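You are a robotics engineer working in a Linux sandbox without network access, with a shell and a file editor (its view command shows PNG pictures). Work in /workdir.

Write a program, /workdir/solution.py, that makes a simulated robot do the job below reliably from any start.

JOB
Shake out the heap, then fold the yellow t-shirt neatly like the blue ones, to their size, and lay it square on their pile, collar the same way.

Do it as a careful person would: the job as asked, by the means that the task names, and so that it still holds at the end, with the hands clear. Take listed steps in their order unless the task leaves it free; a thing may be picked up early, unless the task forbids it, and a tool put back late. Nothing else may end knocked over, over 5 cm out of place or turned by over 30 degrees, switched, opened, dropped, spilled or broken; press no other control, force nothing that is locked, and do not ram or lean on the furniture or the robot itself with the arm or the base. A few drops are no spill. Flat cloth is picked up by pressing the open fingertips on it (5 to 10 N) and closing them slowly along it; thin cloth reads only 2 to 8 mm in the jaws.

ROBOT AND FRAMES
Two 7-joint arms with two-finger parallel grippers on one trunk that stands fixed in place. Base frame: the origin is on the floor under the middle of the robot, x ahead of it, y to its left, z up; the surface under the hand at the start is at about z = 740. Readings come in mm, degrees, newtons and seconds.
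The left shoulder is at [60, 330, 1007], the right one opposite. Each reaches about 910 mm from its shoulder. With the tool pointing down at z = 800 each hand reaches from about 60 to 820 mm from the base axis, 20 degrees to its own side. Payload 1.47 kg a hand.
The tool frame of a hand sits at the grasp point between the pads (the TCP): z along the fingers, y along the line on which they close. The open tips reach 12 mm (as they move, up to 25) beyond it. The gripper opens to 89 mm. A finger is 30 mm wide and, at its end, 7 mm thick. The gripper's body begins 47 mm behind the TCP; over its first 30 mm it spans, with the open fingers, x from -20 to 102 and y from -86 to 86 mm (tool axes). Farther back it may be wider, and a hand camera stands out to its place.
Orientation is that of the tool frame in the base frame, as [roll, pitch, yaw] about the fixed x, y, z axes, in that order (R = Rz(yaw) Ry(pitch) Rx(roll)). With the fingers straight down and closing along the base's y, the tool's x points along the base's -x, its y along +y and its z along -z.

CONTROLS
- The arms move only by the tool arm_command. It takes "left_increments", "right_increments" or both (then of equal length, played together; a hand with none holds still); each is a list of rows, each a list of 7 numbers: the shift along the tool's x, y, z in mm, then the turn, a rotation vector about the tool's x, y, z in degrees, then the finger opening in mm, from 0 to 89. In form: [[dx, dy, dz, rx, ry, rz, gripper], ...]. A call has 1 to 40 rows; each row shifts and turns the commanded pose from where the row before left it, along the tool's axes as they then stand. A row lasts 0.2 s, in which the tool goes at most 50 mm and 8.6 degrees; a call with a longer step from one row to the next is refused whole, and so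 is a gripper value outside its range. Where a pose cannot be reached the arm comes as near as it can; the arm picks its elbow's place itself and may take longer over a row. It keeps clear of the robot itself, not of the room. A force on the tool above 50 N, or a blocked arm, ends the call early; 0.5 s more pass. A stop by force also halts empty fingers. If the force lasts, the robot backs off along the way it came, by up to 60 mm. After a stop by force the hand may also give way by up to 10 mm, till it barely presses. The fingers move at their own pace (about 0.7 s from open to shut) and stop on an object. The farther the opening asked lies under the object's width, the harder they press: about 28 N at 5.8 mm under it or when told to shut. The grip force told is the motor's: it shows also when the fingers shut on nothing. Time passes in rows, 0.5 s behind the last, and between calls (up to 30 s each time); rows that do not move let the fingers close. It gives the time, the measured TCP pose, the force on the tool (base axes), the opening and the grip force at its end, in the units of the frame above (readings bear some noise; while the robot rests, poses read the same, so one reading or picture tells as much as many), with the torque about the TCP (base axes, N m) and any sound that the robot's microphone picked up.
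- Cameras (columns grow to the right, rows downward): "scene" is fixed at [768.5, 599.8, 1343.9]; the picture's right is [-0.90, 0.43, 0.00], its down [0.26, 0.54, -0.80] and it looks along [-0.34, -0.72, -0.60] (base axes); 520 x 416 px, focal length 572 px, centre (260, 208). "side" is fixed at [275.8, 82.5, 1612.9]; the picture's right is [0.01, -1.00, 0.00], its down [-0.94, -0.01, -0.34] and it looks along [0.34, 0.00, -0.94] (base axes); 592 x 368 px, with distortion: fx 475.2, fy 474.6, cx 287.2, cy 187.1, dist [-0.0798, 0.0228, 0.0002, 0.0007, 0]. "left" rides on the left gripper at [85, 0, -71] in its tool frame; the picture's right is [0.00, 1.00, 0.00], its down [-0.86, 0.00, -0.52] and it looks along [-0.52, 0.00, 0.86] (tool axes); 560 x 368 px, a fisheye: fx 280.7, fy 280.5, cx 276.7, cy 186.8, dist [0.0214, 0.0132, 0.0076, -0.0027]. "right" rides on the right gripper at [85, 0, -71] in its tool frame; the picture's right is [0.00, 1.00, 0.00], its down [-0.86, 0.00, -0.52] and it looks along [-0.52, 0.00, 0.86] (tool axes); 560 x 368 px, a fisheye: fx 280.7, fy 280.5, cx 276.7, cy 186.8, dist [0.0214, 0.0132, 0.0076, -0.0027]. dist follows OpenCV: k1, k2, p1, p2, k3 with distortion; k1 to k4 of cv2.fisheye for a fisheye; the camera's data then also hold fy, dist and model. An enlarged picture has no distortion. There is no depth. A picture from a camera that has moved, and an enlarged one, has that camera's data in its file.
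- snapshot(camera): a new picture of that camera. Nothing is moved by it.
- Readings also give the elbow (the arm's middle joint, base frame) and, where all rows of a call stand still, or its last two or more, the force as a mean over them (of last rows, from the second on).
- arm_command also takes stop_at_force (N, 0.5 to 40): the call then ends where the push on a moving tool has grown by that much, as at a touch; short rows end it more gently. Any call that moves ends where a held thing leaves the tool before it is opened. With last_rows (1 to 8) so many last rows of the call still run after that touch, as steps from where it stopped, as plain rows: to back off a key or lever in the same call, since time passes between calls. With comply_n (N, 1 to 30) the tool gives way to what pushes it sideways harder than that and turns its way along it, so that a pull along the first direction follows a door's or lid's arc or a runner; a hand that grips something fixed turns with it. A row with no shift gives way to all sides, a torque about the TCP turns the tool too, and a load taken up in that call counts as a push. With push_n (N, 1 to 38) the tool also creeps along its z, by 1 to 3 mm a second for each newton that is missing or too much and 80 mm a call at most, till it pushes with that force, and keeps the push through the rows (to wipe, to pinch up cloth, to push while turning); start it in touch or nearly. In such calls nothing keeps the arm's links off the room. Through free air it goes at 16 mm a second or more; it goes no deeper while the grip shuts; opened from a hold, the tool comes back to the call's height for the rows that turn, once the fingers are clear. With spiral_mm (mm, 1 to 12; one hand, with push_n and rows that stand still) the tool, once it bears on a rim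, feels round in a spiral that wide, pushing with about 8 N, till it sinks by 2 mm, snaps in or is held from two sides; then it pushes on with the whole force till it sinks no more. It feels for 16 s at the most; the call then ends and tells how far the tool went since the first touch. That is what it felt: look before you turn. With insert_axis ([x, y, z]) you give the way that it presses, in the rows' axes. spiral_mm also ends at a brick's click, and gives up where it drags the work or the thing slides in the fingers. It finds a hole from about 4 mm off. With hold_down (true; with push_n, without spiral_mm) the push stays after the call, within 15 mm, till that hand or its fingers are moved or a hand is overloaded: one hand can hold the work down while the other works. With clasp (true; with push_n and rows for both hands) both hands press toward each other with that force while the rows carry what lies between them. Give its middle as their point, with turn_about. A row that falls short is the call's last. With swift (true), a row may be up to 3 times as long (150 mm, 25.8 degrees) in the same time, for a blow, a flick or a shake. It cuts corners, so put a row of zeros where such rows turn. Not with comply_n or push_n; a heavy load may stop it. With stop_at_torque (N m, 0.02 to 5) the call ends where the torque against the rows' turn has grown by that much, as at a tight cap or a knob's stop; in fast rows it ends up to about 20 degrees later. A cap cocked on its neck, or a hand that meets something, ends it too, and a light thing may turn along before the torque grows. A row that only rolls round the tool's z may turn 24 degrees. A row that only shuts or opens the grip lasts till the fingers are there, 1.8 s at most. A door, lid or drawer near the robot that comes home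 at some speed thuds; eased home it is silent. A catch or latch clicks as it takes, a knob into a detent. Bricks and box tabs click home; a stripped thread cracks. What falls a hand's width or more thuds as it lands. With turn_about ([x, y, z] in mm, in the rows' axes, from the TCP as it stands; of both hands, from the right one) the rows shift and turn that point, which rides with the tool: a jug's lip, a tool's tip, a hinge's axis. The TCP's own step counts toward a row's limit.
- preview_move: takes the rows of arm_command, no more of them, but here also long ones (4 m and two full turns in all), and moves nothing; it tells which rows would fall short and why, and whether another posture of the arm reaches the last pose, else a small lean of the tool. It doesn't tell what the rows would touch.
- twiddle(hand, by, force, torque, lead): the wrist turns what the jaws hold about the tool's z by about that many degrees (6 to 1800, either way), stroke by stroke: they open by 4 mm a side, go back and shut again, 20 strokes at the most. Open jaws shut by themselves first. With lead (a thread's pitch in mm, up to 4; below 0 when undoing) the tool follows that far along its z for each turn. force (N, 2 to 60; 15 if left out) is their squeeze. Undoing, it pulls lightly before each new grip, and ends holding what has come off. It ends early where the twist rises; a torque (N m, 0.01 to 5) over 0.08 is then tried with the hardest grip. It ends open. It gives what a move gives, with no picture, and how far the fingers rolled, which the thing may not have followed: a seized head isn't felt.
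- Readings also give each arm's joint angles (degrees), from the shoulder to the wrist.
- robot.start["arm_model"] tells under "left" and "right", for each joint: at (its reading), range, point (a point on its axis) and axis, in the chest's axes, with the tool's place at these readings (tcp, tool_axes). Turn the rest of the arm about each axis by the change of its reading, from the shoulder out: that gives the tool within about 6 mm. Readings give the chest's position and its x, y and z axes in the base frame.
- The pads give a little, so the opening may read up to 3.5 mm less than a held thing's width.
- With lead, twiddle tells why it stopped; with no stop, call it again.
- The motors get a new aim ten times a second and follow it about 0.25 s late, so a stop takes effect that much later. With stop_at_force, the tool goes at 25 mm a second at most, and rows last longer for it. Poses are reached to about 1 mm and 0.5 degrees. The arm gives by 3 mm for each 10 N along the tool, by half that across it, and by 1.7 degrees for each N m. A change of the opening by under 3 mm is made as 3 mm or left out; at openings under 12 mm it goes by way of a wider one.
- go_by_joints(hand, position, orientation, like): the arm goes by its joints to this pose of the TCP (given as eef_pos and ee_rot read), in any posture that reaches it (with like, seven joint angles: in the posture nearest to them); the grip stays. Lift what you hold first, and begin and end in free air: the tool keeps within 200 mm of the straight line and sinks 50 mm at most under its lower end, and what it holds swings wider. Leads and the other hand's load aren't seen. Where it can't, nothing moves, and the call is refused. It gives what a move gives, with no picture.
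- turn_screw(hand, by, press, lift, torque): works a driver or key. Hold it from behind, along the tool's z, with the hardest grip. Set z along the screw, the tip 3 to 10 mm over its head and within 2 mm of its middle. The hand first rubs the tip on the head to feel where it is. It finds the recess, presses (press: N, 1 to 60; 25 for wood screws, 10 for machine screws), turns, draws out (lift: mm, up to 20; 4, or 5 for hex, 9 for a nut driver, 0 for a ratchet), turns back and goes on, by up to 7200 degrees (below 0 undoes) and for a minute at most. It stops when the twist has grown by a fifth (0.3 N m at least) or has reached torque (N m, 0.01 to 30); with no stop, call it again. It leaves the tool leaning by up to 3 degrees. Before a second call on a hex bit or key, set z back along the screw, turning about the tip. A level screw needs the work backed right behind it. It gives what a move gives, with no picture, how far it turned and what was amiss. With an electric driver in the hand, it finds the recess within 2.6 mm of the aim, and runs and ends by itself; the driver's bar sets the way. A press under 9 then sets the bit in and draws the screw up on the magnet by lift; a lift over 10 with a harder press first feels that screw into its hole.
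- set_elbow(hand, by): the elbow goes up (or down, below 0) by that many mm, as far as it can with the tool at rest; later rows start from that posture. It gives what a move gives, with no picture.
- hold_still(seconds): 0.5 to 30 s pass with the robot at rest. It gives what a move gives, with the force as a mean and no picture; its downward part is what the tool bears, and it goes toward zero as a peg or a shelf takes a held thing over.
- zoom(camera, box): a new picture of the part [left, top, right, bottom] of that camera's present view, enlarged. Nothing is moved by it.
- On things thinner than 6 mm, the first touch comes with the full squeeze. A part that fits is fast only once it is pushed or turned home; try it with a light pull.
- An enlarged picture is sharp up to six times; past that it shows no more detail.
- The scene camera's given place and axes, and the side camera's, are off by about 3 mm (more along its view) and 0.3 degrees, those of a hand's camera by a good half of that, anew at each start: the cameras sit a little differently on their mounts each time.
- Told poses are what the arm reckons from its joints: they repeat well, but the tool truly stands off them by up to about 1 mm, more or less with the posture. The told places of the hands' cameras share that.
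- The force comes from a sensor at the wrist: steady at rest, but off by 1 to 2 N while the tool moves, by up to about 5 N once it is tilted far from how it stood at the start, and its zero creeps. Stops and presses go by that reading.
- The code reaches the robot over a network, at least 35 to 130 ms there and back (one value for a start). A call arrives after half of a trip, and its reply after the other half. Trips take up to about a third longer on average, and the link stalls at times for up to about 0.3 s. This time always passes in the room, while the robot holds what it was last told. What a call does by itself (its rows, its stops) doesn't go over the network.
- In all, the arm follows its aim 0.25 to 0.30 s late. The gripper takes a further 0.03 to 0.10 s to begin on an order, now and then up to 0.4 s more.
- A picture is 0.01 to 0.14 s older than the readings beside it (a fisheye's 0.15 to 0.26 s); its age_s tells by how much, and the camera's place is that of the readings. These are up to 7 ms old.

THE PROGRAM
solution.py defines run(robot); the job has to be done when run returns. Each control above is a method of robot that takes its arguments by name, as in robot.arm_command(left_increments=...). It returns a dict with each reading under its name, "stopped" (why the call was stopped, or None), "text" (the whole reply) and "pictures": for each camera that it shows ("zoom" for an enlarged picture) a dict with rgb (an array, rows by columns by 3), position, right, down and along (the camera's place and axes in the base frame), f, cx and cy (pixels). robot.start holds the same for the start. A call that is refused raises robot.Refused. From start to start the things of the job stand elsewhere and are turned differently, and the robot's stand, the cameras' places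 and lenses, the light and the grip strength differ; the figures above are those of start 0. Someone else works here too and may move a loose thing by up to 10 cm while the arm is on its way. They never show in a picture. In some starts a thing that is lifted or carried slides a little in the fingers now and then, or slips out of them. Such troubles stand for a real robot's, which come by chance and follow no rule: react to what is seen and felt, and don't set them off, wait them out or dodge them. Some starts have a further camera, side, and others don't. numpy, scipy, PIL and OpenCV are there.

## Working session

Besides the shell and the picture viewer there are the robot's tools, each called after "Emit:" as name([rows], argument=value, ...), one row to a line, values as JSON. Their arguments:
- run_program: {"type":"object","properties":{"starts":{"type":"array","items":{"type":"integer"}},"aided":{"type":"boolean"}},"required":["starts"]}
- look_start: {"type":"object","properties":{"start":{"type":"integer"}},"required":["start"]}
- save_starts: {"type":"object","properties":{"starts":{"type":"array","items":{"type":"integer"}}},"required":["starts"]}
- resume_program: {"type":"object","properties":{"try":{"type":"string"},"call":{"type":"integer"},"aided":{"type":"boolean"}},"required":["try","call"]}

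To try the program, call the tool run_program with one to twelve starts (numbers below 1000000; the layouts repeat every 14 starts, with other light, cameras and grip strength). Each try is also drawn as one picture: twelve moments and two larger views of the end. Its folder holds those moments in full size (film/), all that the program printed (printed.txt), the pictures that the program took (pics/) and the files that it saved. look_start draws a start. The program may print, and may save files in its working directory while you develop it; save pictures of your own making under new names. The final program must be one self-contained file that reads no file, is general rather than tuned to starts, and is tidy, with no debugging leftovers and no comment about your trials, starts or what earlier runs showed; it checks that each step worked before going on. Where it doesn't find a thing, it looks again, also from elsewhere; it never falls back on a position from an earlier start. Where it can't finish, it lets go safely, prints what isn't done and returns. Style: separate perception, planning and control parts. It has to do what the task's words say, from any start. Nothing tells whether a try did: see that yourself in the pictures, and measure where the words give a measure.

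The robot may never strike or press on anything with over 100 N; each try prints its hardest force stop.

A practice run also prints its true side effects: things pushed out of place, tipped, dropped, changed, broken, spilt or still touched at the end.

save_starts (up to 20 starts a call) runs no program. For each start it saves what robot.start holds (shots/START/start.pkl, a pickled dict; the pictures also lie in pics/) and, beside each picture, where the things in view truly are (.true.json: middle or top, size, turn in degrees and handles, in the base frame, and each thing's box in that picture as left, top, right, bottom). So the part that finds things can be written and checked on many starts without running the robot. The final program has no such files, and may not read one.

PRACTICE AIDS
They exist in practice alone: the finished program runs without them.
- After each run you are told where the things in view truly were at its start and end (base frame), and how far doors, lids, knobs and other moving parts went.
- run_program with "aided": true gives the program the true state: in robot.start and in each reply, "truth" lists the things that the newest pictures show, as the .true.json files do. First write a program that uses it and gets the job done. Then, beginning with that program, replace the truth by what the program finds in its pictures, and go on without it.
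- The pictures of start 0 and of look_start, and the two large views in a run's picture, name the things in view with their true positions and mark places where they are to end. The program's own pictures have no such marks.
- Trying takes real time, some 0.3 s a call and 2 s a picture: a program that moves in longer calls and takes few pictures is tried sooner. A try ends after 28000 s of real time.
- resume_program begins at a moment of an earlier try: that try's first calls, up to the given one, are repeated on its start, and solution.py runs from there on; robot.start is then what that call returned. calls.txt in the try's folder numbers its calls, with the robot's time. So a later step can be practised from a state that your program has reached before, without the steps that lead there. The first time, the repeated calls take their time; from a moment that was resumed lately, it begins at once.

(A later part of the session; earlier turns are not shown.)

Emit:
run_program(starts=[0,1,2,3,4,5,6,7,8,9,10,11], aided=true)

```text
start 0: the program ran to its end; ended at 290 s after 138 calls; force stops 0; side effects: none; picture: runs/009_start0/film.png
truly, at the start (base frame, mm): yellow t-shirt middle [554.0, 148.0, 775.0], its own corners (two of the hem, then the upper outer ends) [[562.0, 192.0, 741.0], [582.0, 142.0, 742.0], [564.0, 33.0, 741.0], [497.0, 188.0, 741.0]], the middle of its top edge [554.0, 119.0, 796.0], 18% lying open; napkin middle [619.0, -275.0, 753.0], its own corners [[577.0, -242.0, 741.0], [625.0, -181.0, 743.0], [789.0, -252.0, 741.0], [544.0, -397.0, 741.0]], 41% lying open; folded blue t-shirt middle [651.0, 537.0, 779.0], turned -70.0 degrees; folded blue t-shirt middle [660.0, 546.0, 758.0], turned -72.0 degrees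; white laundry board middle [655.0, 543.0, 744.0], turned -71.0 degrees
truly, at the end (base frame, mm): yellow t-shirt middle [474.0, 27.0, 745.0], its own corners (two of the hem, then the upper outer ends) [[408.0, 306.0, 752.0], [584.0, 56.0, 749.0], [378.0, -151.0, 786.0], [678.0, 123.0, 746.0]], the middle of its top edge [560.0, -114.0, 742.0], 63% lying open

start 1: the program ran to its end; ended at 237 s after 112 calls; force stops 0; side effects: none; picture: runs/009_start1/film.png
truly, at the start (base frame, mm): yellow t-shirt middle [558.0, 44.0, 772.0], its own corners (two of the hem, then the upper outer ends) [[479.0, 40.0, 741.0], [551.0, 49.0, 741.0], [607.0, -54.0, 741.0], [503.0, 121.0, 741.0]], the middle of its top edge [642.0, 22.0, 745.0], 20% lying open; folded blue t-shirt middle [610.0, 383.0, 779.0], turned -75.0 degrees; napkin middle [620.0, -375.0, 753.0], its own corners [[577.0, -342.0, 741.0], [625.0, -281.0, 743.0], [789.0, -352.0, 741.0], [544.0, -497.0, 741.0]], 41% lying open; folded blue t-shirt middle [620.0, 395.0, 758.0], turned -78.0 degrees; white laundry board middle [614.0, 388.0, 744.0], turned -76.0 degrees
truly, at the end (base frame, mm): yellow t-shirt middle [539.0, -12.0, 747.0], its own corners (two of the hem, then the upper outer ends) [[678.0, 155.0, 742.0], [703.0, -162.0, 742.0], [400.0, -153.0, 749.0], [468.0, 143.0, 770.0]], the middle of its top edge [459.0, -12.0, 748.0], 71% lying open

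start 2: the program ran to its end; ended at 246 s after 112 calls; force stops 0; side effects: none; picture: runs/009_start2/film.png
truly, at the start (base frame, mm): yellow t-shirt middle [555.0, 148.0, 775.0], its own corners (two of the hem, then the upper outer ends) [[562.0, 192.0, 741.0], [582.0, 142.0, 742.0], [564.0, 32.0, 741.0], [497.0, 188.0, 741.0]], the middle of its top edge [554.0, 118.0, 796.0], 18% lying open; napkin middle [619.0, -275.0, 753.0], its own corners [[577.0, -243.0, 741.0], [625.0, -181.0, 743.0], [789.0, -253.0, 741.0], [544.0, -397.0, 741.0]], 41% lying open
truly, at the end (base frame, mm): yellow t-shirt middle [499.0, 72.0, 746.0], its own corners (two of the hem, then the upper outer ends) [[409.0, 342.0, 742.0], [581.0, 110.0, 741.0], [397.0, -184.0, 744.0], [690.0, 193.0, 747.0]], the middle of its top edge [616.0, -58.0, 743.0], 66% lying open

start 3: the program ran to its end; ended at 246 s after 120 calls; force stops 0; side effects: none; picture: runs/009_start3/film.png
truly, at the start (base frame, mm): yellow t-shirt middle [555.0, 148.0, 775.0], its own corners (two of the hem, then the upper outer ends) [[562.0, 192.0, 741.0], [582.0, 142.0, 742.0], [564.0, 32.0, 741.0], [497.0, 188.0, 741.0]], the middle of its top edge [554.0, 118.0, 796.0], 18% lying open; folded blue t-shirt middle [589.0, 570.0, 779.0], turned -78.0 degrees; folded blue t-shirt middle [600.0, 582.0, 758.0], turned -80.0 degrees; white laundry board middle [594.0, 575.0, 744.0], turned -79.0 degrees; napkin middle [619.0, -275.0, 753.0], its own corners [[577.0, -243.0, 741.0], [625.0, -181.0, 743.0], [789.0, -253.0, 741.0], [544.0, -397.0, 741.0]], 41% lying open
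truly, at the end (base frame, mm): yellow t-shirt middle [567.0, 80.0, 746.0], its own corners (two of the hem, then the upper outer ends) [[704.0, 219.0, 742.0], [776.0, -48.0, 742.0], [485.0, -145.0, 746.0], [485.0, 208.0, 757.0]], the middle of its top edge [405.0, 71.0, 742.0], 84% lying open

start 4: the program ran to its end; ended at 243 s after 119 calls; force stops 0; side effects: none; picture: runs/009_start4/film.png
truly, at the start (base frame, mm): yellow t-shirt middle [552.0, 26.0, 772.0], its own corners (two of the hem, then the upper outer ends) [[631.0, 31.0, 741.0], [559.0, 22.0, 741.0], [503.0, 124.0, 741.0], [607.0, -51.0, 741.0]], the middle of its top edge [468.0, 48.0, 745.0], 20% lying open; napkin middle [620.0, -375.0, 753.0], its own corners [[577.0, -342.0, 741.0], [625.0, -281.0, 743.0], [789.0, -352.0, 741.0], [544.0, -497.0, 741.0]], 41% lying open; folded blue t-shirt middle [562.0, 430.0, 779.0], turned -116.0 degrees; folded blue t-shirt middle [571.0, 434.0, 758.0], turned -118.0 degrees; white laundry board middle [569.0, 431.0, 744.0], turned -117.0 degrees
truly, at the end (base frame, mm): yellow t-shirt middle [561.0, -31.0, 746.0], its own corners (two of the hem, then the upper outer ends) [[716.0, -183.0, 742.0], [712.0, 135.0, 742.0], [499.0, 156.0, 746.0], [513.0, -231.0, 750.0]], the middle of its top edge [367.0, -46.0, 742.0], 82% lying open

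start 5: the program ran to its end; ended at 255 s after 119 calls; force stops 0; side effects: none; picture: runs/009_start5/film.png
truly, at the start (base frame, mm): yellow t-shirt middle [558.0, 44.0, 772.0], its own corners (two of the hem, then the upper outer ends) [[479.0, 40.0, 741.0], [551.0, 49.0, 741.0], [607.0, -54.0, 741.0], [503.0, 121.0, 741.0]], the middle of its top edge [642.0, 22.0, 745.0], 20% lying open; napkin middle [620.0, -375.0, 753.0], its own corners [[577.0, -342.0, 741.0], [625.0, -281.0, 743.0], [789.0, -352.0, 741.0], [544.0, -497.0, 741.0]], 41% lying open; folded blue t-shirt middle [624.0, 468.0, 779.0], turned -112.0 degrees; folded blue t-shirt middle [633.0, 472.0, 758.0], turned -115.0 degrees; white laundry board middle [630.0, 470.0, 744.0], turned -113.0 degrees
truly, at the end (base frame, mm): yellow t-shirt middle [558.0, -16.0, 746.0], its own corners (two of the hem, then the upper outer ends) [[774.0, 145.0, 754.0], [741.0, -144.0, 742.0], [465.0, -237.0, 755.0], [474.0, 186.0, 756.0]], the middle of its top edge [422.0, -12.0, 742.0], 87% lying open

start 6: the program ran to its end; ended at 232 s after 112 calls; force stops 0; side effects: none; picture: runs/009_start6/film.png
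truly, at the start (base frame, mm): yellow t-shirt middle [552.0, 26.0, 772.0], its own corners (two of the hem, then the upper outer ends) [[631.0, 31.0, 741.0], [559.0, 22.0, 741.0], [503.0, 124.0, 741.0], [607.0, -51.0, 741.0]], the middle of its top edge [468.0, 48.0, 745.0], 20% lying open; napkin middle [620.0, -375.0, 753.0], its own corners [[577.0, -342.0, 741.0], [625.0, -281.0, 743.0], [789.0, -352.0, 741.0], [544.0, -497.0, 741.0]], 41% lying open; folded blue t-shirt middle [550.0, 471.0, 779.0], turned -73.0 degrees; folded blue t-shirt middle [559.0, 483.0, 758.0], turned -76.0 degrees; white laundry board middle [554.0, 477.0, 744.0], turned -75.0 degrees
truly, at the end (base frame, mm): yellow t-shirt middle [562.0, -22.0, 746.0], its own corners (two of the hem, then the upper outer ends) [[734.0, -146.0, 742.0], [770.0, 107.0, 764.0], [509.0, 167.0, 743.0], [481.0, -202.0, 741.0]], the middle of its top edge [370.0, -14.0, 742.0], 87% lying open

start 7: the program ran to its end; ended at 253 s after 119 calls; force stops 0; side effects: none; picture: runs/009_start7/film.png
truly, at the start (base frame, mm): yellow t-shirt middle [552.0, 26.0, 772.0], its own corners (two of the hem, then the upper outer ends) [[631.0, 31.0, 741.0], [559.0, 22.0, 741.0], [503.0, 124.0, 741.0], [607.0, -51.0, 741.0]], the middle of its top edge [468.0, 48.0, 745.0], 20% lying open; napkin middle [620.0, -375.0, 753.0], its own corners [[577.0, -342.0, 741.0], [625.0, -281.0, 743.0], [789.0, -352.0, 741.0], [544.0, -497.0, 741.0]], 41% lying open; folded blue t-shirt middle [570.0, 446.0, 779.0], turned -74.0 degrees; folded blue t-shirt middle [580.0, 458.0, 758.0], turned -77.0 degrees; white laundry board middle [574.0, 452.0, 744.0], turned -75.0 degrees
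truly, at the end (base frame, mm): yellow t-shirt middle [473.0, -14.0, 746.0], its own corners (two of the hem, then the upper outer ends) [[407.0, -278.0, 742.0], [590.0, -42.0, 750.0], [377.0, 252.0, 750.0], [651.0, -144.0, 747.0]], the middle of its top edge [576.0, 106.0, 742.0], 60% lying open

start 8: the program ran to its end; ended at 283 s after 125 calls; force stops 0; side effects: none; picture: runs/009_start8/film.png
truly, at the start (base frame, mm): yellow t-shirt middle [555.0, 148.0, 775.0], its own corners (two of the hem, then the upper outer ends) [[562.0, 192.0, 741.0], [582.0, 142.0, 742.0], [564.0, 32.0, 741.0], [497.0, 188.0, 741.0]], the middle of its top edge [554.0, 118.0, 796.0], 18% lying open; napkin middle [619.0, -275.0, 753.0], its own corners [[577.0, -243.0, 741.0], [625.0, -181.0, 743.0], [789.0, -253.0, 741.0], [544.0, -397.0, 741.0]], 41% lying open; folded blue t-shirt middle [548.0, 568.0, 779.0], turned -95.0 degrees
truly, at the end (base frame, mm): yellow t-shirt middle [496.0, 82.0, 746.0], its own corners (two of the hem, then the upper outer ends) [[405.0, 338.0, 742.0], [613.0, 105.0, 755.0], [397.0, -181.0, 752.0], [682.0, 201.0, 747.0]], the middle of its top edge [595.0, -46.0, 742.0], 59% lying open

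start 9: the program ran to its end; ended at 244 s after 116 calls; force stops 1, the hardest at 50 N; side effects: none; picture: runs/009_start9/film.png
truly, at the start (base frame, mm): yellow t-shirt middle [555.0, 148.0, 775.0], its own corners (two of the hem, then the upper outer ends) [[562.0, 192.0, 741.0], [582.0, 142.0, 742.0], [564.0, 32.0, 741.0], [497.0, 188.0, 741.0]], the middle of its top edge [554.0, 118.0, 796.0], 18% lying open; napkin middle [619.0, -275.0, 753.0], its own corners [[577.0, -243.0, 741.0], [625.0, -181.0, 743.0], [789.0, -253.0, 741.0], [544.0, -397.0, 741.0]], 41% lying open; folded blue t-shirt middle [600.0, 553.0, 779.0], turned -77.0 degrees; folded blue t-shirt middle [611.0, 565.0, 758.0], turned -80.0 degrees; white laundry board middle [605.0, 559.0, 744.0], turned -78.0 degrees
truly, at the end (base frame, mm): yellow t-shirt middle [568.0, 57.0, 746.0], its own corners (two of the hem, then the upper outer ends) [[745.0, 228.0, 742.0], [705.0, -90.0, 741.0], [491.0, -110.0, 741.0], [463.0, 276.0, 743.0]], the middle of its top edge [392.0, 50.0, 742.0], 84% lying open

start 10: the program ran to its end; ended at 243 s after 112 calls; force stops 0; side effects: none; picture: runs/009_start10/film.png
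truly, at the start (base frame, mm): yellow t-shirt middle [558.0, 44.0, 772.0], its own corners (two of the hem, then the upper outer ends) [[479.0, 40.0, 741.0], [551.0, 49.0, 741.0], [607.0, -54.0, 741.0], [503.0, 121.0, 741.0]], the middle of its top edge [642.0, 22.0, 745.0], 20% lying open; napkin middle [620.0, -375.0, 753.0], its own corners [[577.0, -342.0, 741.0], [625.0, -281.0, 743.0], [789.0, -352.0, 741.0], [544.0, -497.0, 741.0]], 41% lying open; folded blue t-shirt middle [649.0, 329.0, 779.0], turned -62.0 degrees; folded blue t-shirt middle [655.0, 333.0, 758.0], turned -64.0 degrees; white laundry board middle [651.0, 335.0, 744.0], turned -63.0 degrees
truly, at the end (base frame, mm): yellow t-shirt middle [554.0, -32.0, 745.0], its own corners (two of the hem, then the upper outer ends) [[770.0, 135.0, 742.0], [733.0, -177.0, 742.0], [469.0, -238.0, 741.0], [456.0, 197.0, 750.0]], the middle of its top edge [405.0, -36.0, 741.0], 89% lying open

start 11: the program ran to its end; ended at 250 s after 119 calls; force stops 0; side effects: none; picture: runs/009_start11/film.png
truly, at the start (base frame, mm): yellow t-shirt middle [555.0, 148.0, 775.0], its own corners (two of the hem, then the upper outer ends) [[562.0, 192.0, 741.0], [582.0, 142.0, 742.0], [564.0, 32.0, 741.0], [497.0, 188.0, 741.0]], the middle of its top edge [554.0, 118.0, 796.0], 18% lying open; folded blue t-shirt middle [629.0, 478.0, 779.0], turned -79.0 degrees; folded blue t-shirt middle [640.0, 490.0, 758.0], turned -82.0 degrees; white laundry board middle [633.0, 483.0, 744.0], turned -81.0 degrees
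truly, at the end (base frame, mm): yellow t-shirt middle [572.0, 51.0, 744.0], its own corners (two of the hem, then the upper outer ends) [[380.0, 234.0, 751.0], [390.0, -84.0, 757.0], [661.0, -195.0, 748.0], [716.0, 237.0, 760.0]], the middle of its top edge [766.0, 34.0, 742.0], 93% lying open
```

```bash
cd /workdir; cat dev/crop.py; for n in 0 1 3 10 11; do echo == $n; grep -E "layout|STATE|SETBACK|PLAN|stretched" runs/009_start$n/log.txt | cut -c1-175; done
```

```text
import sys,cv2,numpy as np
# crop debug charts (x 200..1000, y -480..800, 2 mm/px, flipped) to the work area
out,cols,sc=sys.argv[1],int(sys.argv[2]),float(sys.argv[3]); ims=[]
for f in sys.argv[4:]:
    im=cv2.imread(f)
    if im.shape[:2]==(400,640): im=im[55:370,190:590]
    im=cv2.resize(im,(int(400*sc),int(315*sc)),interpolation=cv2.INTER_CUBIC if sc>1 else cv2.INTER_AREA)
    cv2.putText(im,'/'.join(f.split('/')[-2:]).replace('start','s')[:-4],(3,12),0,0.42,(255,255,255),1); ims.append(im)
while len(ims)%cols: ims.append(ims[0]*0)
cv2.imwrite(out,np.vstack([np.hstack(ims[i:i+cols]) for i in range(0,len(ims),cols)]),[cv2.IMWRITE_JPEG_QUALITY,90])
== 0
   0.0     0s layout 0 {beyond:14 scoop:6 u:115 half:hem carry:mid}
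  11.1    21s STATE merit 0.14 all 0.18 shoulders 0 hem 0 cuffs [0,0.86] front False up 91 [443,-160] area 24596
  57.0   537s stretched 480 3.85
  76.0   686s STATE merit 0.37 all 0.4 shoulders 0 hem 0.92 cuffs [0.2,0] front False up -142 [539,206] area 63788
  76.0   687s PLAN spread hem 163 left at [434,291] closing -112 sweep 1 open 40 yaw -22 lean [7,-9] cost 60 end lean [36,0]
  76.0   687s PLAN spread hem 163 right at [604,80] closing -112 sweep 1 open 40 yaw 158 lean [16,-13] cost 77 end lean [36,0]
 105.8   873s STATE merit 0.61 all 0.74 shoulders 1 hem 1 cuffs [0,0] front True up 0.9 [357,64] area 129864
 105.8   874s PLAN spread shoulders 275 left at [721,191] closing -179 sweep 1 open 44 yaw -89 lean [-5,-40] cost 117 end lean [36,0]
 105.8   874s PLAN spread shoulders 275 right at [721,-48] closing 151 sweep 1 open 44 yaw 61 lean [4,20] cost 54 end lean [36,0]
 134.1  1046s STATE merit 0.57 all 0.68 shoulders 1 hem 0.18 cuffs [0.33,0] front False up 178 [765,67] area 125160
 134.1  1047s PLAN spread shoulders 64 left at [416,194] closing 13 sweep 1 open 44 yaw 103 lean [6,1] cost 43 end lean [36,0]
 134.1  1047s PLAN spread shoulders 64 right at [408,-38] closing -17 sweep 1 open 44 yaw 73 lean [9,8] cost 21 end lean [36,0]
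 160.6  1240s STATE merit 0.63 all 0.74 shoulders 1 hem 0.27 cuffs [0,0.36] front False up -178 [768,79] area 128820
 160.6  1241s PLAN spread shoulders 62 left at [410,187] closing 17 sweep 1 open 44 yaw -73 lean [3,11] cost 20 end lean [36,0]
 160.6  1241s PLAN spread shoulders 62 right at [410,-51] closing 32 sweep 1 open 44 yaw 122 lean [5,3] cost 42 end lean [36,0]
 186.7  1397s STATE merit 0.6 all 0.71 shoulders 1 hem 0.18 cuffs [1,0.07] front False up -178 [774,92] area 126248
 186.7  1399s PLAN spread shoulders 63 left at [420,191] closing 2 sweep 1 open 44 yaw -88 lean [7,-40] cost 24 end lean [36,0]
 186.7  1399s PLAN spread shoulders 63 right at [421,-38] closing 17 sweep 1 open 44 yaw -73 lean [15,-27] cost 38 end lean [36,0]
 217.6  1603s STATE merit 0.44 all 0.52 shoulders 0.67 hem 0 cuffs [0.27,0] front False up -177 [783,110] area 118436
 273.0  2119s stretched 456 2.65
== 1
   0.0     0s layout 1 {beyond:14 scoop:0 u:115 half:collar carry:mid}
   9.3    18s STATE merit 0.14 all 0.17 shoulders 0 hem 0 cuffs [0,0.64] front False up 64 [324,-191] area 27864
  66.6   610s stretched 490 2.75
  85.5   741s STATE merit 0.48 all 0.55 shoulders 1 hem 0 cuffs [1,0] front True up -49 [272,123] area 89560
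  85.5   743s PLAN spread shoulders 104 left at [595,-69] closing 146 sweep 1 open 44 yaw -124 lean [-11,-17] cost 41 end lean [36,0]
  85.5   743s PLAN spread shoulders 104 right at [420,-215] closing 161 sweep 1 open 44 yaw 71 lean [-3,-9] cost 63 end lean [36,0]
 108.9   927s STATE merit 0.29 all 0.43 shoulders 0 hem 0.67 cuffs [0,0] front False up -93 [550,102] area 90624
 164.0  1499s stretched 462 3.45
 182.1  1649s STATE merit 0.55 all 0.57 shoulders 0 hem 1 cuffs [0.4,0.29] front False up -177 [696,13.07] area 101360
 182.1  1650s PLAN spread hem 54 left at [662,141] closing 168 sweep 1 open 40 yaw -102 lean [4,20] cost 27 end lean [36,0]
 182.1  1650s PLAN spread hem 54 right at [674,-128] closing -162 sweep 1 open 40 yaw 108 lean [-6,19] cost 27 end lean [36,0]
 209.9  1844s STATE merit 0.57 all 0.69 shoulders 1 hem 0.91 cuffs [0,0] front True up -0.41 [353,-23] area 127240
 209.9  1845s PLAN spread shoulders 151 left at [713,91] closing -130 sweep 1 open 44 yaw -40 lean [15,-13] cost 112 end lean [36,0]
 209.9  1845s PLAN spread shoulders 151 right at [716,-144] closing 165 sweep 1 open 44 yaw 75 lean [11,39] cost 38 end lean [36,0]
== 3
   0.0     0s layout 3 {beyond:14 scoop:6 u:148 half:collar carry:corner}
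   8.6    18s STATE merit 0.14 all 0.18 shoulders 0 hem 0 cuffs [0,0.86] front False up 93 [447,-170] area 24200
  59.2   692s stretched 461 4.35
  78.3   904s STATE merit 0.52 all 0.57 shoulders 0 hem 1 cuffs [0.33,0.21] front False up -179 [683,83] area 101864
  78.3   905s PLAN spread hem 76 left at [650,215] closing 166 sweep 1 open 40 yaw -104 lean [-1,21] cost 27 end lean [36,0]
  78.3   905s PLAN spread hem 76 right at [656,-59] closing -179 sweep 1 open 40 yaw 91 lean [-6,10] cost 6.38 end lean [36,0]
 106.0  1073s STATE merit 0.56 all 0.67 shoulders 1 hem 1 cuffs [0,0] front True up 1.67 [342,74] area 124188
 106.0  1074s PLAN spread shoulders 184 left at [688,233] closing -163 sweep 1 open 44 yaw -73 lean [3,-30] cost 33 end lean [36,0]
 106.0  1074s PLAN spread shoulders 184 right at [700,-59] closing 167 sweep 1 open 44 yaw 77 lean [-1,21] cost 27 end lean [36,0]
 134.1  1285s STATE merit 0.48 all 0.52 shoulders 0 hem 1 cuffs [0.07,0] front False up 177 [739,56] area 105596
 134.1  1286s PLAN spread hem 232 left at [722,188] closing -168 sweep 1 open 40 yaw -78 lean [-2,-21] cost 28 end lean [36,0]
 134.1  1286s PLAN spread hem 232 right at [698,-77] closing 177 sweep 1 open 40 yaw 87 lean [-5,20] cost 13.59 end lean [36,0]
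 161.4  1469s STATE merit 0.78 all 0.86 shoulders 1 hem 0.25 cuffs [1,1] front True up -2.8 [333,76] area 136872
 161.4  1470s PLAN spread shoulders 124 left at [686,203] closing -168 sweep 1 open 44 yaw 102 lean [-2,-21] cost 39 end lean [36,0]
 161.4  1470s PLAN spread shoulders 124 right at [671,-82] closing -168 sweep 1 open 44 yaw 102 lean [-8,9] cost 85 end lean [36,0]
 192.9  1683s STATE merit 0.63 all 0.67 shoulders 1 hem 0.27 cuffs [0.47,0.57] front False up -178 [781,74] area 129088
 192.9  1683s PLAN spread shoulders 52 left at [429,206] closing 2 sweep 1 open 44 yaw -88 lean [8,-40] cost 25 end lean [36,0]
 192.9  1683s PLAN spread shoulders 52 right at [441,-86] closing -13 sweep 1 open 44 yaw 77 lean [1,-21] cost 27 end lean [36,0]
 220.3  1870s STATE merit 0.73 all 0.81 shoulders 1 hem 0.17 cuffs [1,0.29] front False up -180 [787,75] area 131576
 220.3  1871s PLAN spread shoulders 51 left at [442,218] closing 0 sweep 1 open 44 yaw -90 lean [6,-40] cost 24 end lean [36,0]
 220.3  1871s PLAN spread shoulders 51 right at [436,-70] closing -15 sweep 1 open 44 yaw 75 lean [1,-21] cost 27 end lean [36,0]
== 10
   0.0     0s layout 10 {beyond:14 scoop:0 u:148 half:hem carry:corner}
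   9.5    19s STATE merit 0.13 all 0.17 shoulders 0 hem 0 cuffs [0.2,0] front False up 0.41 [248,-59] area 26752
  72.5   685s stretched 527 2.9
  91.6   804s STATE merit 0.57 all 0.62 shoulders 1 hem 0 cuffs [1,0.64] front True up -40 [274,118] area 98164
  91.6   805s PLAN spread shoulders 105 left at [635,2.37] closing 125 sweep 1 open 44 yaw 35 lean [25,17] cost 45 end lean [36,0]
  91.6   805s PLAN spread shoulders 105 right at [445,-213] closing 170 sweep 1 open 44 yaw 80 lean [2,10] cost 60 end lean [36,0]
 120.5  1013s STATE merit 0.34 all 0.41 shoulders 0 hem 0.25 cuffs [0,0] front False up -92 [556,116] area 99120
 176.5  1594s stretched 508 4.55
 193.6  1759s STATE merit 0.41 all 0.46 shoulders 1 hem 0 cuffs [1,0.21] front False up -30 [228,110] area 82556
 193.6  1760s PLAN spread shoulders 83 left at [600,60] closing 165 sweep 1 open 44 yaw -105 lean [-5,-19] cost 35 end lean [36,0]
 193.6  1760s PLAN spread shoulders 83 right at [454,-189] closing 135 sweep 1 open 44 yaw 45 lean [28,28] cost 47 end lean [36,0]
 217.7  1944s STATE merit 0.47 all 0.57 shoulders 1 hem 0 cuffs [0.47,0] front False up 177 [775,-41] area 115728
 217.7  1945s PLAN spread shoulders 54 left at [438,119] closing 12 sweep 1 open 44 yaw -78 lean [-4,20] cost 27 end lean [36,0]
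 217.7  1945s PLAN spread shoulders 54 right at [424,-170] closing 12 sweep 1 open 44 yaw 102 lean [-4,20] cost 27 end lean [36,0]
== 11
   0.0     0s layout 11 {beyond:4 scoop:0 u:148 half:collar carry:corner}
   9.2    19s STATE merit 0.15 all 0.19 shoulders 0 hem 0 cuffs [0,0.93] front False up 92 [444,-162] area 24404
  67.5   712s stretched 455 4.4
  87.1   864s STATE merit 0.51 all 0.55 shoulders 0 hem 1 cuffs [0.4,0.29] front False up -174 [686,124] area 98512
  87.1   865s PLAN spread hem 70 left at [641,251] closing -174 sweep 1 open 30 yaw -84 lean [4,-40] cost 26 end lean [36,0]
  87.1   865s PLAN spread hem 70 right at [672,-18.33] closing -174 sweep 1 open 30 yaw 96 lean [0,0] cost 7 end lean [36,0]
 113.0  1045s STATE merit 0.58 all 0.66 shoulders 1 hem 0.36 cuffs [0.2,0] front True up -3.29 [367,83] area 131036
 113.0  1046s PLAN spread shoulders 126 left at [726,209] closing -168 sweep 1 open 34 yaw -78 lean [6,-29] cost 33 end lean [36,0]
 113.0  1046s PLAN spread shoulders 126 right at [712,-84] closing 162 sweep 1 open 34 yaw 72 lean [0,0] cost 93 end lean [36,0]
 140.5  1234s STATE merit 0.48 all 0.49 shoulders 0 hem 1 cuffs [0,0] front False up 177 [740,69] area 108368
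 140.5  1236s PLAN spread hem 88 left at [718,199] closing 147 sweep 1 open 30 yaw -123 lean [0,0] cost 43 end lean [36,0]
 140.5  1236s PLAN spread hem 88 right at [706,-69] closing 177 sweep 1 open 30 yaw 87 lean [0,10] cost 6.77 end lean [36,0]
 166.6  1434s STATE merit 0.62 all 0.65 shoulders 1 hem 0.08 cuffs [0.13,1] front True up -2.19 [325,90] area 121692
 166.6  1435s PLAN spread shoulders 58 left at [676,219] closing 178 sweep 1 open 34 yaw -92 lean [-2,-40] cost 25 end lean [36,0]
 166.6  1435s PLAN spread shoulders 58 right at [664,-68] closing -167 sweep 1 open 34 yaw 103 lean [-7,29] cost 33 end lean [36,0]
 193.8  1628s STATE merit 0.56 all 0.6 shoulders 1 hem 0.17 cuffs [0.4,0] front False up 178 [778,66] area 125380
 193.8  1629s PLAN spread shoulders 53 left at [436,218] closing -2 sweep 1 open 34 yaw -92 lean [-1,-40] cost 24 end lean [36,0]
 193.8  1629s PLAN spread shoulders 53 right at [434,-66] closing 13 sweep 1 open 34 yaw -77 lean [5,-19] cost 29 end lean [36,0]
 221.0  1844s STATE merit 0.65 all 0.81 shoulders 0.56 hem 0.91 cuffs [0.67,0] front False up 179 [766,72] area 129572
 221.0  1844s PLAN spread hem 148 left at [742,202] closing 164 sweep 1 open 30 yaw 74 lean [0,0] cost 83 end lean [36,0]
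 221.0  1844s PLAN spread hem 148 right at [724,-66] closing 179 sweep 1 open 30 yaw 89 lean [0,20] cost 13.15 end lean [36,0]
```

```bash
cd /workdir && python dev/crop.py tmp/m1.jpg 5 0.95 $(ls runs/009_start0/d*laid.jpg | head -5) $(ls runs/009_start3/d*laid.jpg | head -5) $(ls runs/009_start11/d*laid.jpg | head -5) $(ls runs/009_start4/d*laid.jpg | head -5); ls runs/009_start4/ runs/009_start4/pics | head -80
```

```text
runs/009_start4/:
calls.txt
d01_heap.jpg
d02_tail.jpg
d03_tail.jpg
d04_laid.jpg
d05_laid.jpg
d06_laid.jpg
d07_laid.jpg
d08_laid.jpg
d09_laid.jpg
film
film.png
joints.txt
log.txt
pics
printed.txt
solution.py

runs/009_start4/pics:
000_left.json
000_left.png
000_right.json
000_right.png
000_scene.json
000_scene.png
000_side.json
000_side.png
005_left.json
005_left.png
006_right.json
006_right.png
009_left.json
009_left.png
010_zoom.json
010_zoom.png
021_right.json
021_right.png
032_left.json
032_left.png
050_left.json
050_left.png
051_right.json
051_right.png
052_zoom.json
052_zoom.png
060_scene.json
060_scene.png
067_left.json
067_left.png
068_right.json
068_right.png
069_zoom.json
069_zoom.png
077_scene.json
077_scene.png
084_left.json
084_left.png
085_right.json
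085_right.png
086_zoom.json
086_zoom.png
093_scene.json
093_scene.png
099_left.json
099_left.png
100_right.json
100_right.png
101_zoom.json
101_zoom.png
108_scene.json
108_scene.png
114_left.json
114_left.png
115_right.json
115_right.png
116_zoom.json
116_zoom.png
123_scene.json
123_scene.png
```

View /workdir/tmp/m1.jpg

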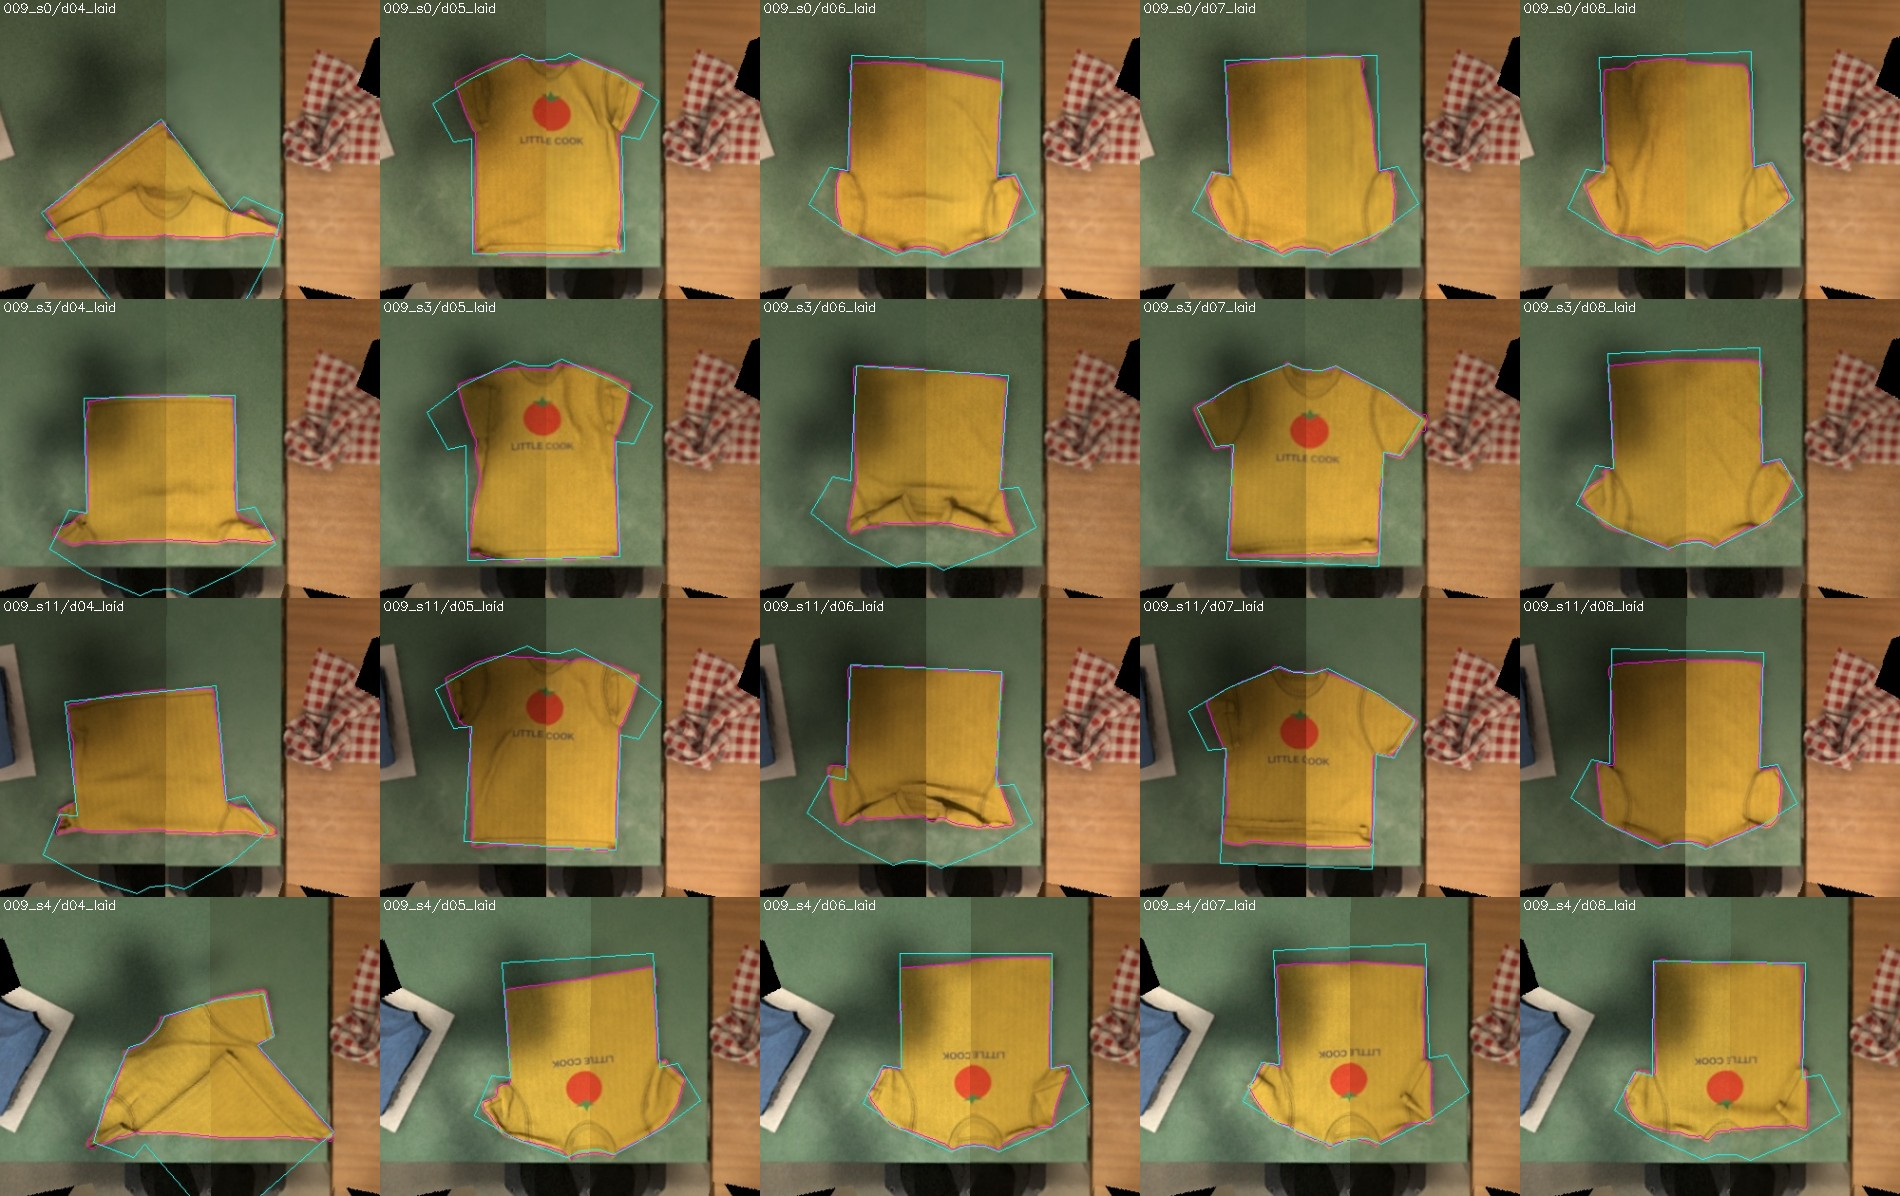

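```bash
cd /workdir && python dev/crop.py tmp/m1.jpg 6 0.8 $(for n in 1 2 5 6 7 8 9 10; do ls runs/009_start$n/d*laid.jpg | head -6 | awk '{print} END{for(i=NR;i<6;i++) print "tmp/blank.jpg"}'; done > tmp/list.txt; python -c "
import cv2,numpy as np; cv2.imwrite('tmp/blank.jpg',np.zeros((400,640,3),np.uint8))"; head -24 tmp/list.txt); python dev/crop.py tmp/m2.jpg 6 0.8 $(tail -24 tmp/list.txt); grep -h -E "SETBACK|tx" runs/009_start*/log.txt | cut -c1-250; grep -B3 SETBACK runs/009_start9/log.txt | cut -c1-250
```

```text
 136.9  1289s   tx  [6.5,56,-7.2,56,29,72,-86] [331,306,1127] [11.4,58,1.8,52,21,70,-82] [330,-274,1119]
 147.9  1213s   tx stops so far: 1, the hardest at 50 N | stopped in row 3 (left hand): the force on the tool passed its limit at 50 N (the readings are from after the stop); the commanded pose is now the measured one
 147.9  1213s SETBACK stopped in row 3 (left hand): the force on the tool passed its limit at 50 N (the readings are from after the stop); the commanded pose is now the measured one
 149.4  1224s   tx stops so far: 1, the hardest at 50 N
 151.4  1230s   tx stops so far: 1, the hardest at 50 N
 154.0  1233s   tx stops so far: 1, the hardest at 50 N
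 155.8  1236s   tx stops so far: 1, the hardest at 50 N
 157.7  1237s   tx stops so far: 1, the hardest at 50 N
 160.5  1246s   tx stops so far: 1, the hardest at 50 N
 161.8  1251s   tx stops so far: 1, the hardest at 50 N
 164.1  1272s   tx stops so far: 1, the hardest at 50 N
 167.9  1305s   tx stops so far: 1, the hardest at 50 N
 170.8  1337s   tx stops so far: 1, the hardest at 50 N
 178.9  1415s   tx stops so far: 1, the hardest at 50 N
 182.8  1419s   tx stops so far: 1, the hardest at 50 N
 185.7  1422s   tx stops so far: 1, the hardest at 50 N
 187.2  1424s   tx stops so far: 1, the hardest at 50 N
 191.2  1434s   tx stops so far: 1, the hardest at 50 N
 192.4  1439s   tx stops so far: 1, the hardest at 50 N
 194.7  1460s   tx stops so far: 1, the hardest at 50 N
 197.6  1491s   tx stops so far: 1, the hardest at 50 N
 200.5  1532s   tx stops so far: 1, the hardest at 50 N
 207.0  1596s   tx stops so far: 1, the hardest at 50 N
 210.1  1600s   tx stops so far: 1, the hardest at 50 N
 215.3  1607s   tx stops so far: 1, the hardest at 50 N
 216.9  1610s   tx stops so far: 1, the hardest at 50 N
 220.4  1619s   tx stops so far: 1, the hardest at 50 N
 221.8  1626s   tx stops so far: 1, the hardest at 50 N
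 224.0  1646s   tx stops so far: 1, the hardest at 50 N
 227.2  1689s   tx stops so far: 1, the hardest at 50 N
 229.3  1720s   tx stops so far: 1, the hardest at 50 N
 235.6  1798s   tx stops so far: 1, the hardest at 50 N
 239.1  1802s   tx stops so far: 1, the hardest at 50 N
 241.7  1804s   tx stops so far: 1, the hardest at 50 N
 243.2  1806s   tx stops so far: 1, the hardest at 50 N
 146.5  1205s   mv 4 s L [747,227,838] y -77 l [-1,-21] g 40 F [0.6,0,4.3] ERR 10.18 R [734,-104,836] y 73 l [0,21] g 40 F [0.8,-0.3,4.1] ERR 8.15  | [[724,226,741],[722,-96,741],[397,-67,748],[431,304,748]] [480,73,746] 0.78 772
 147.9  1213s   mv 3  L [739,210,771] y -76 l [-2,-21] g 40 F [-0.4,-0.1,2.3] R [730,-89,770] y 73 l [0,21] g 40 F [0.3,-0.2,-0.3] ERR 6.14 stopped in row 3 (left hand): the force on the tool passed its limit at 50 N (the readings are from after the 
 147.9  1213s   tx stops so far: 1, the hardest at 50 N | stopped in row 3 (left hand): the force on the tool passed its limit at 50 N (the readings are from after the stop); the commanded pose is now the measured one
 147.9  1213s SETBACK stopped in row 3 (left hand): the force on the tool passed its limit at 50 N (the readings are from after the stop); the commanded pose is now the measured one
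```

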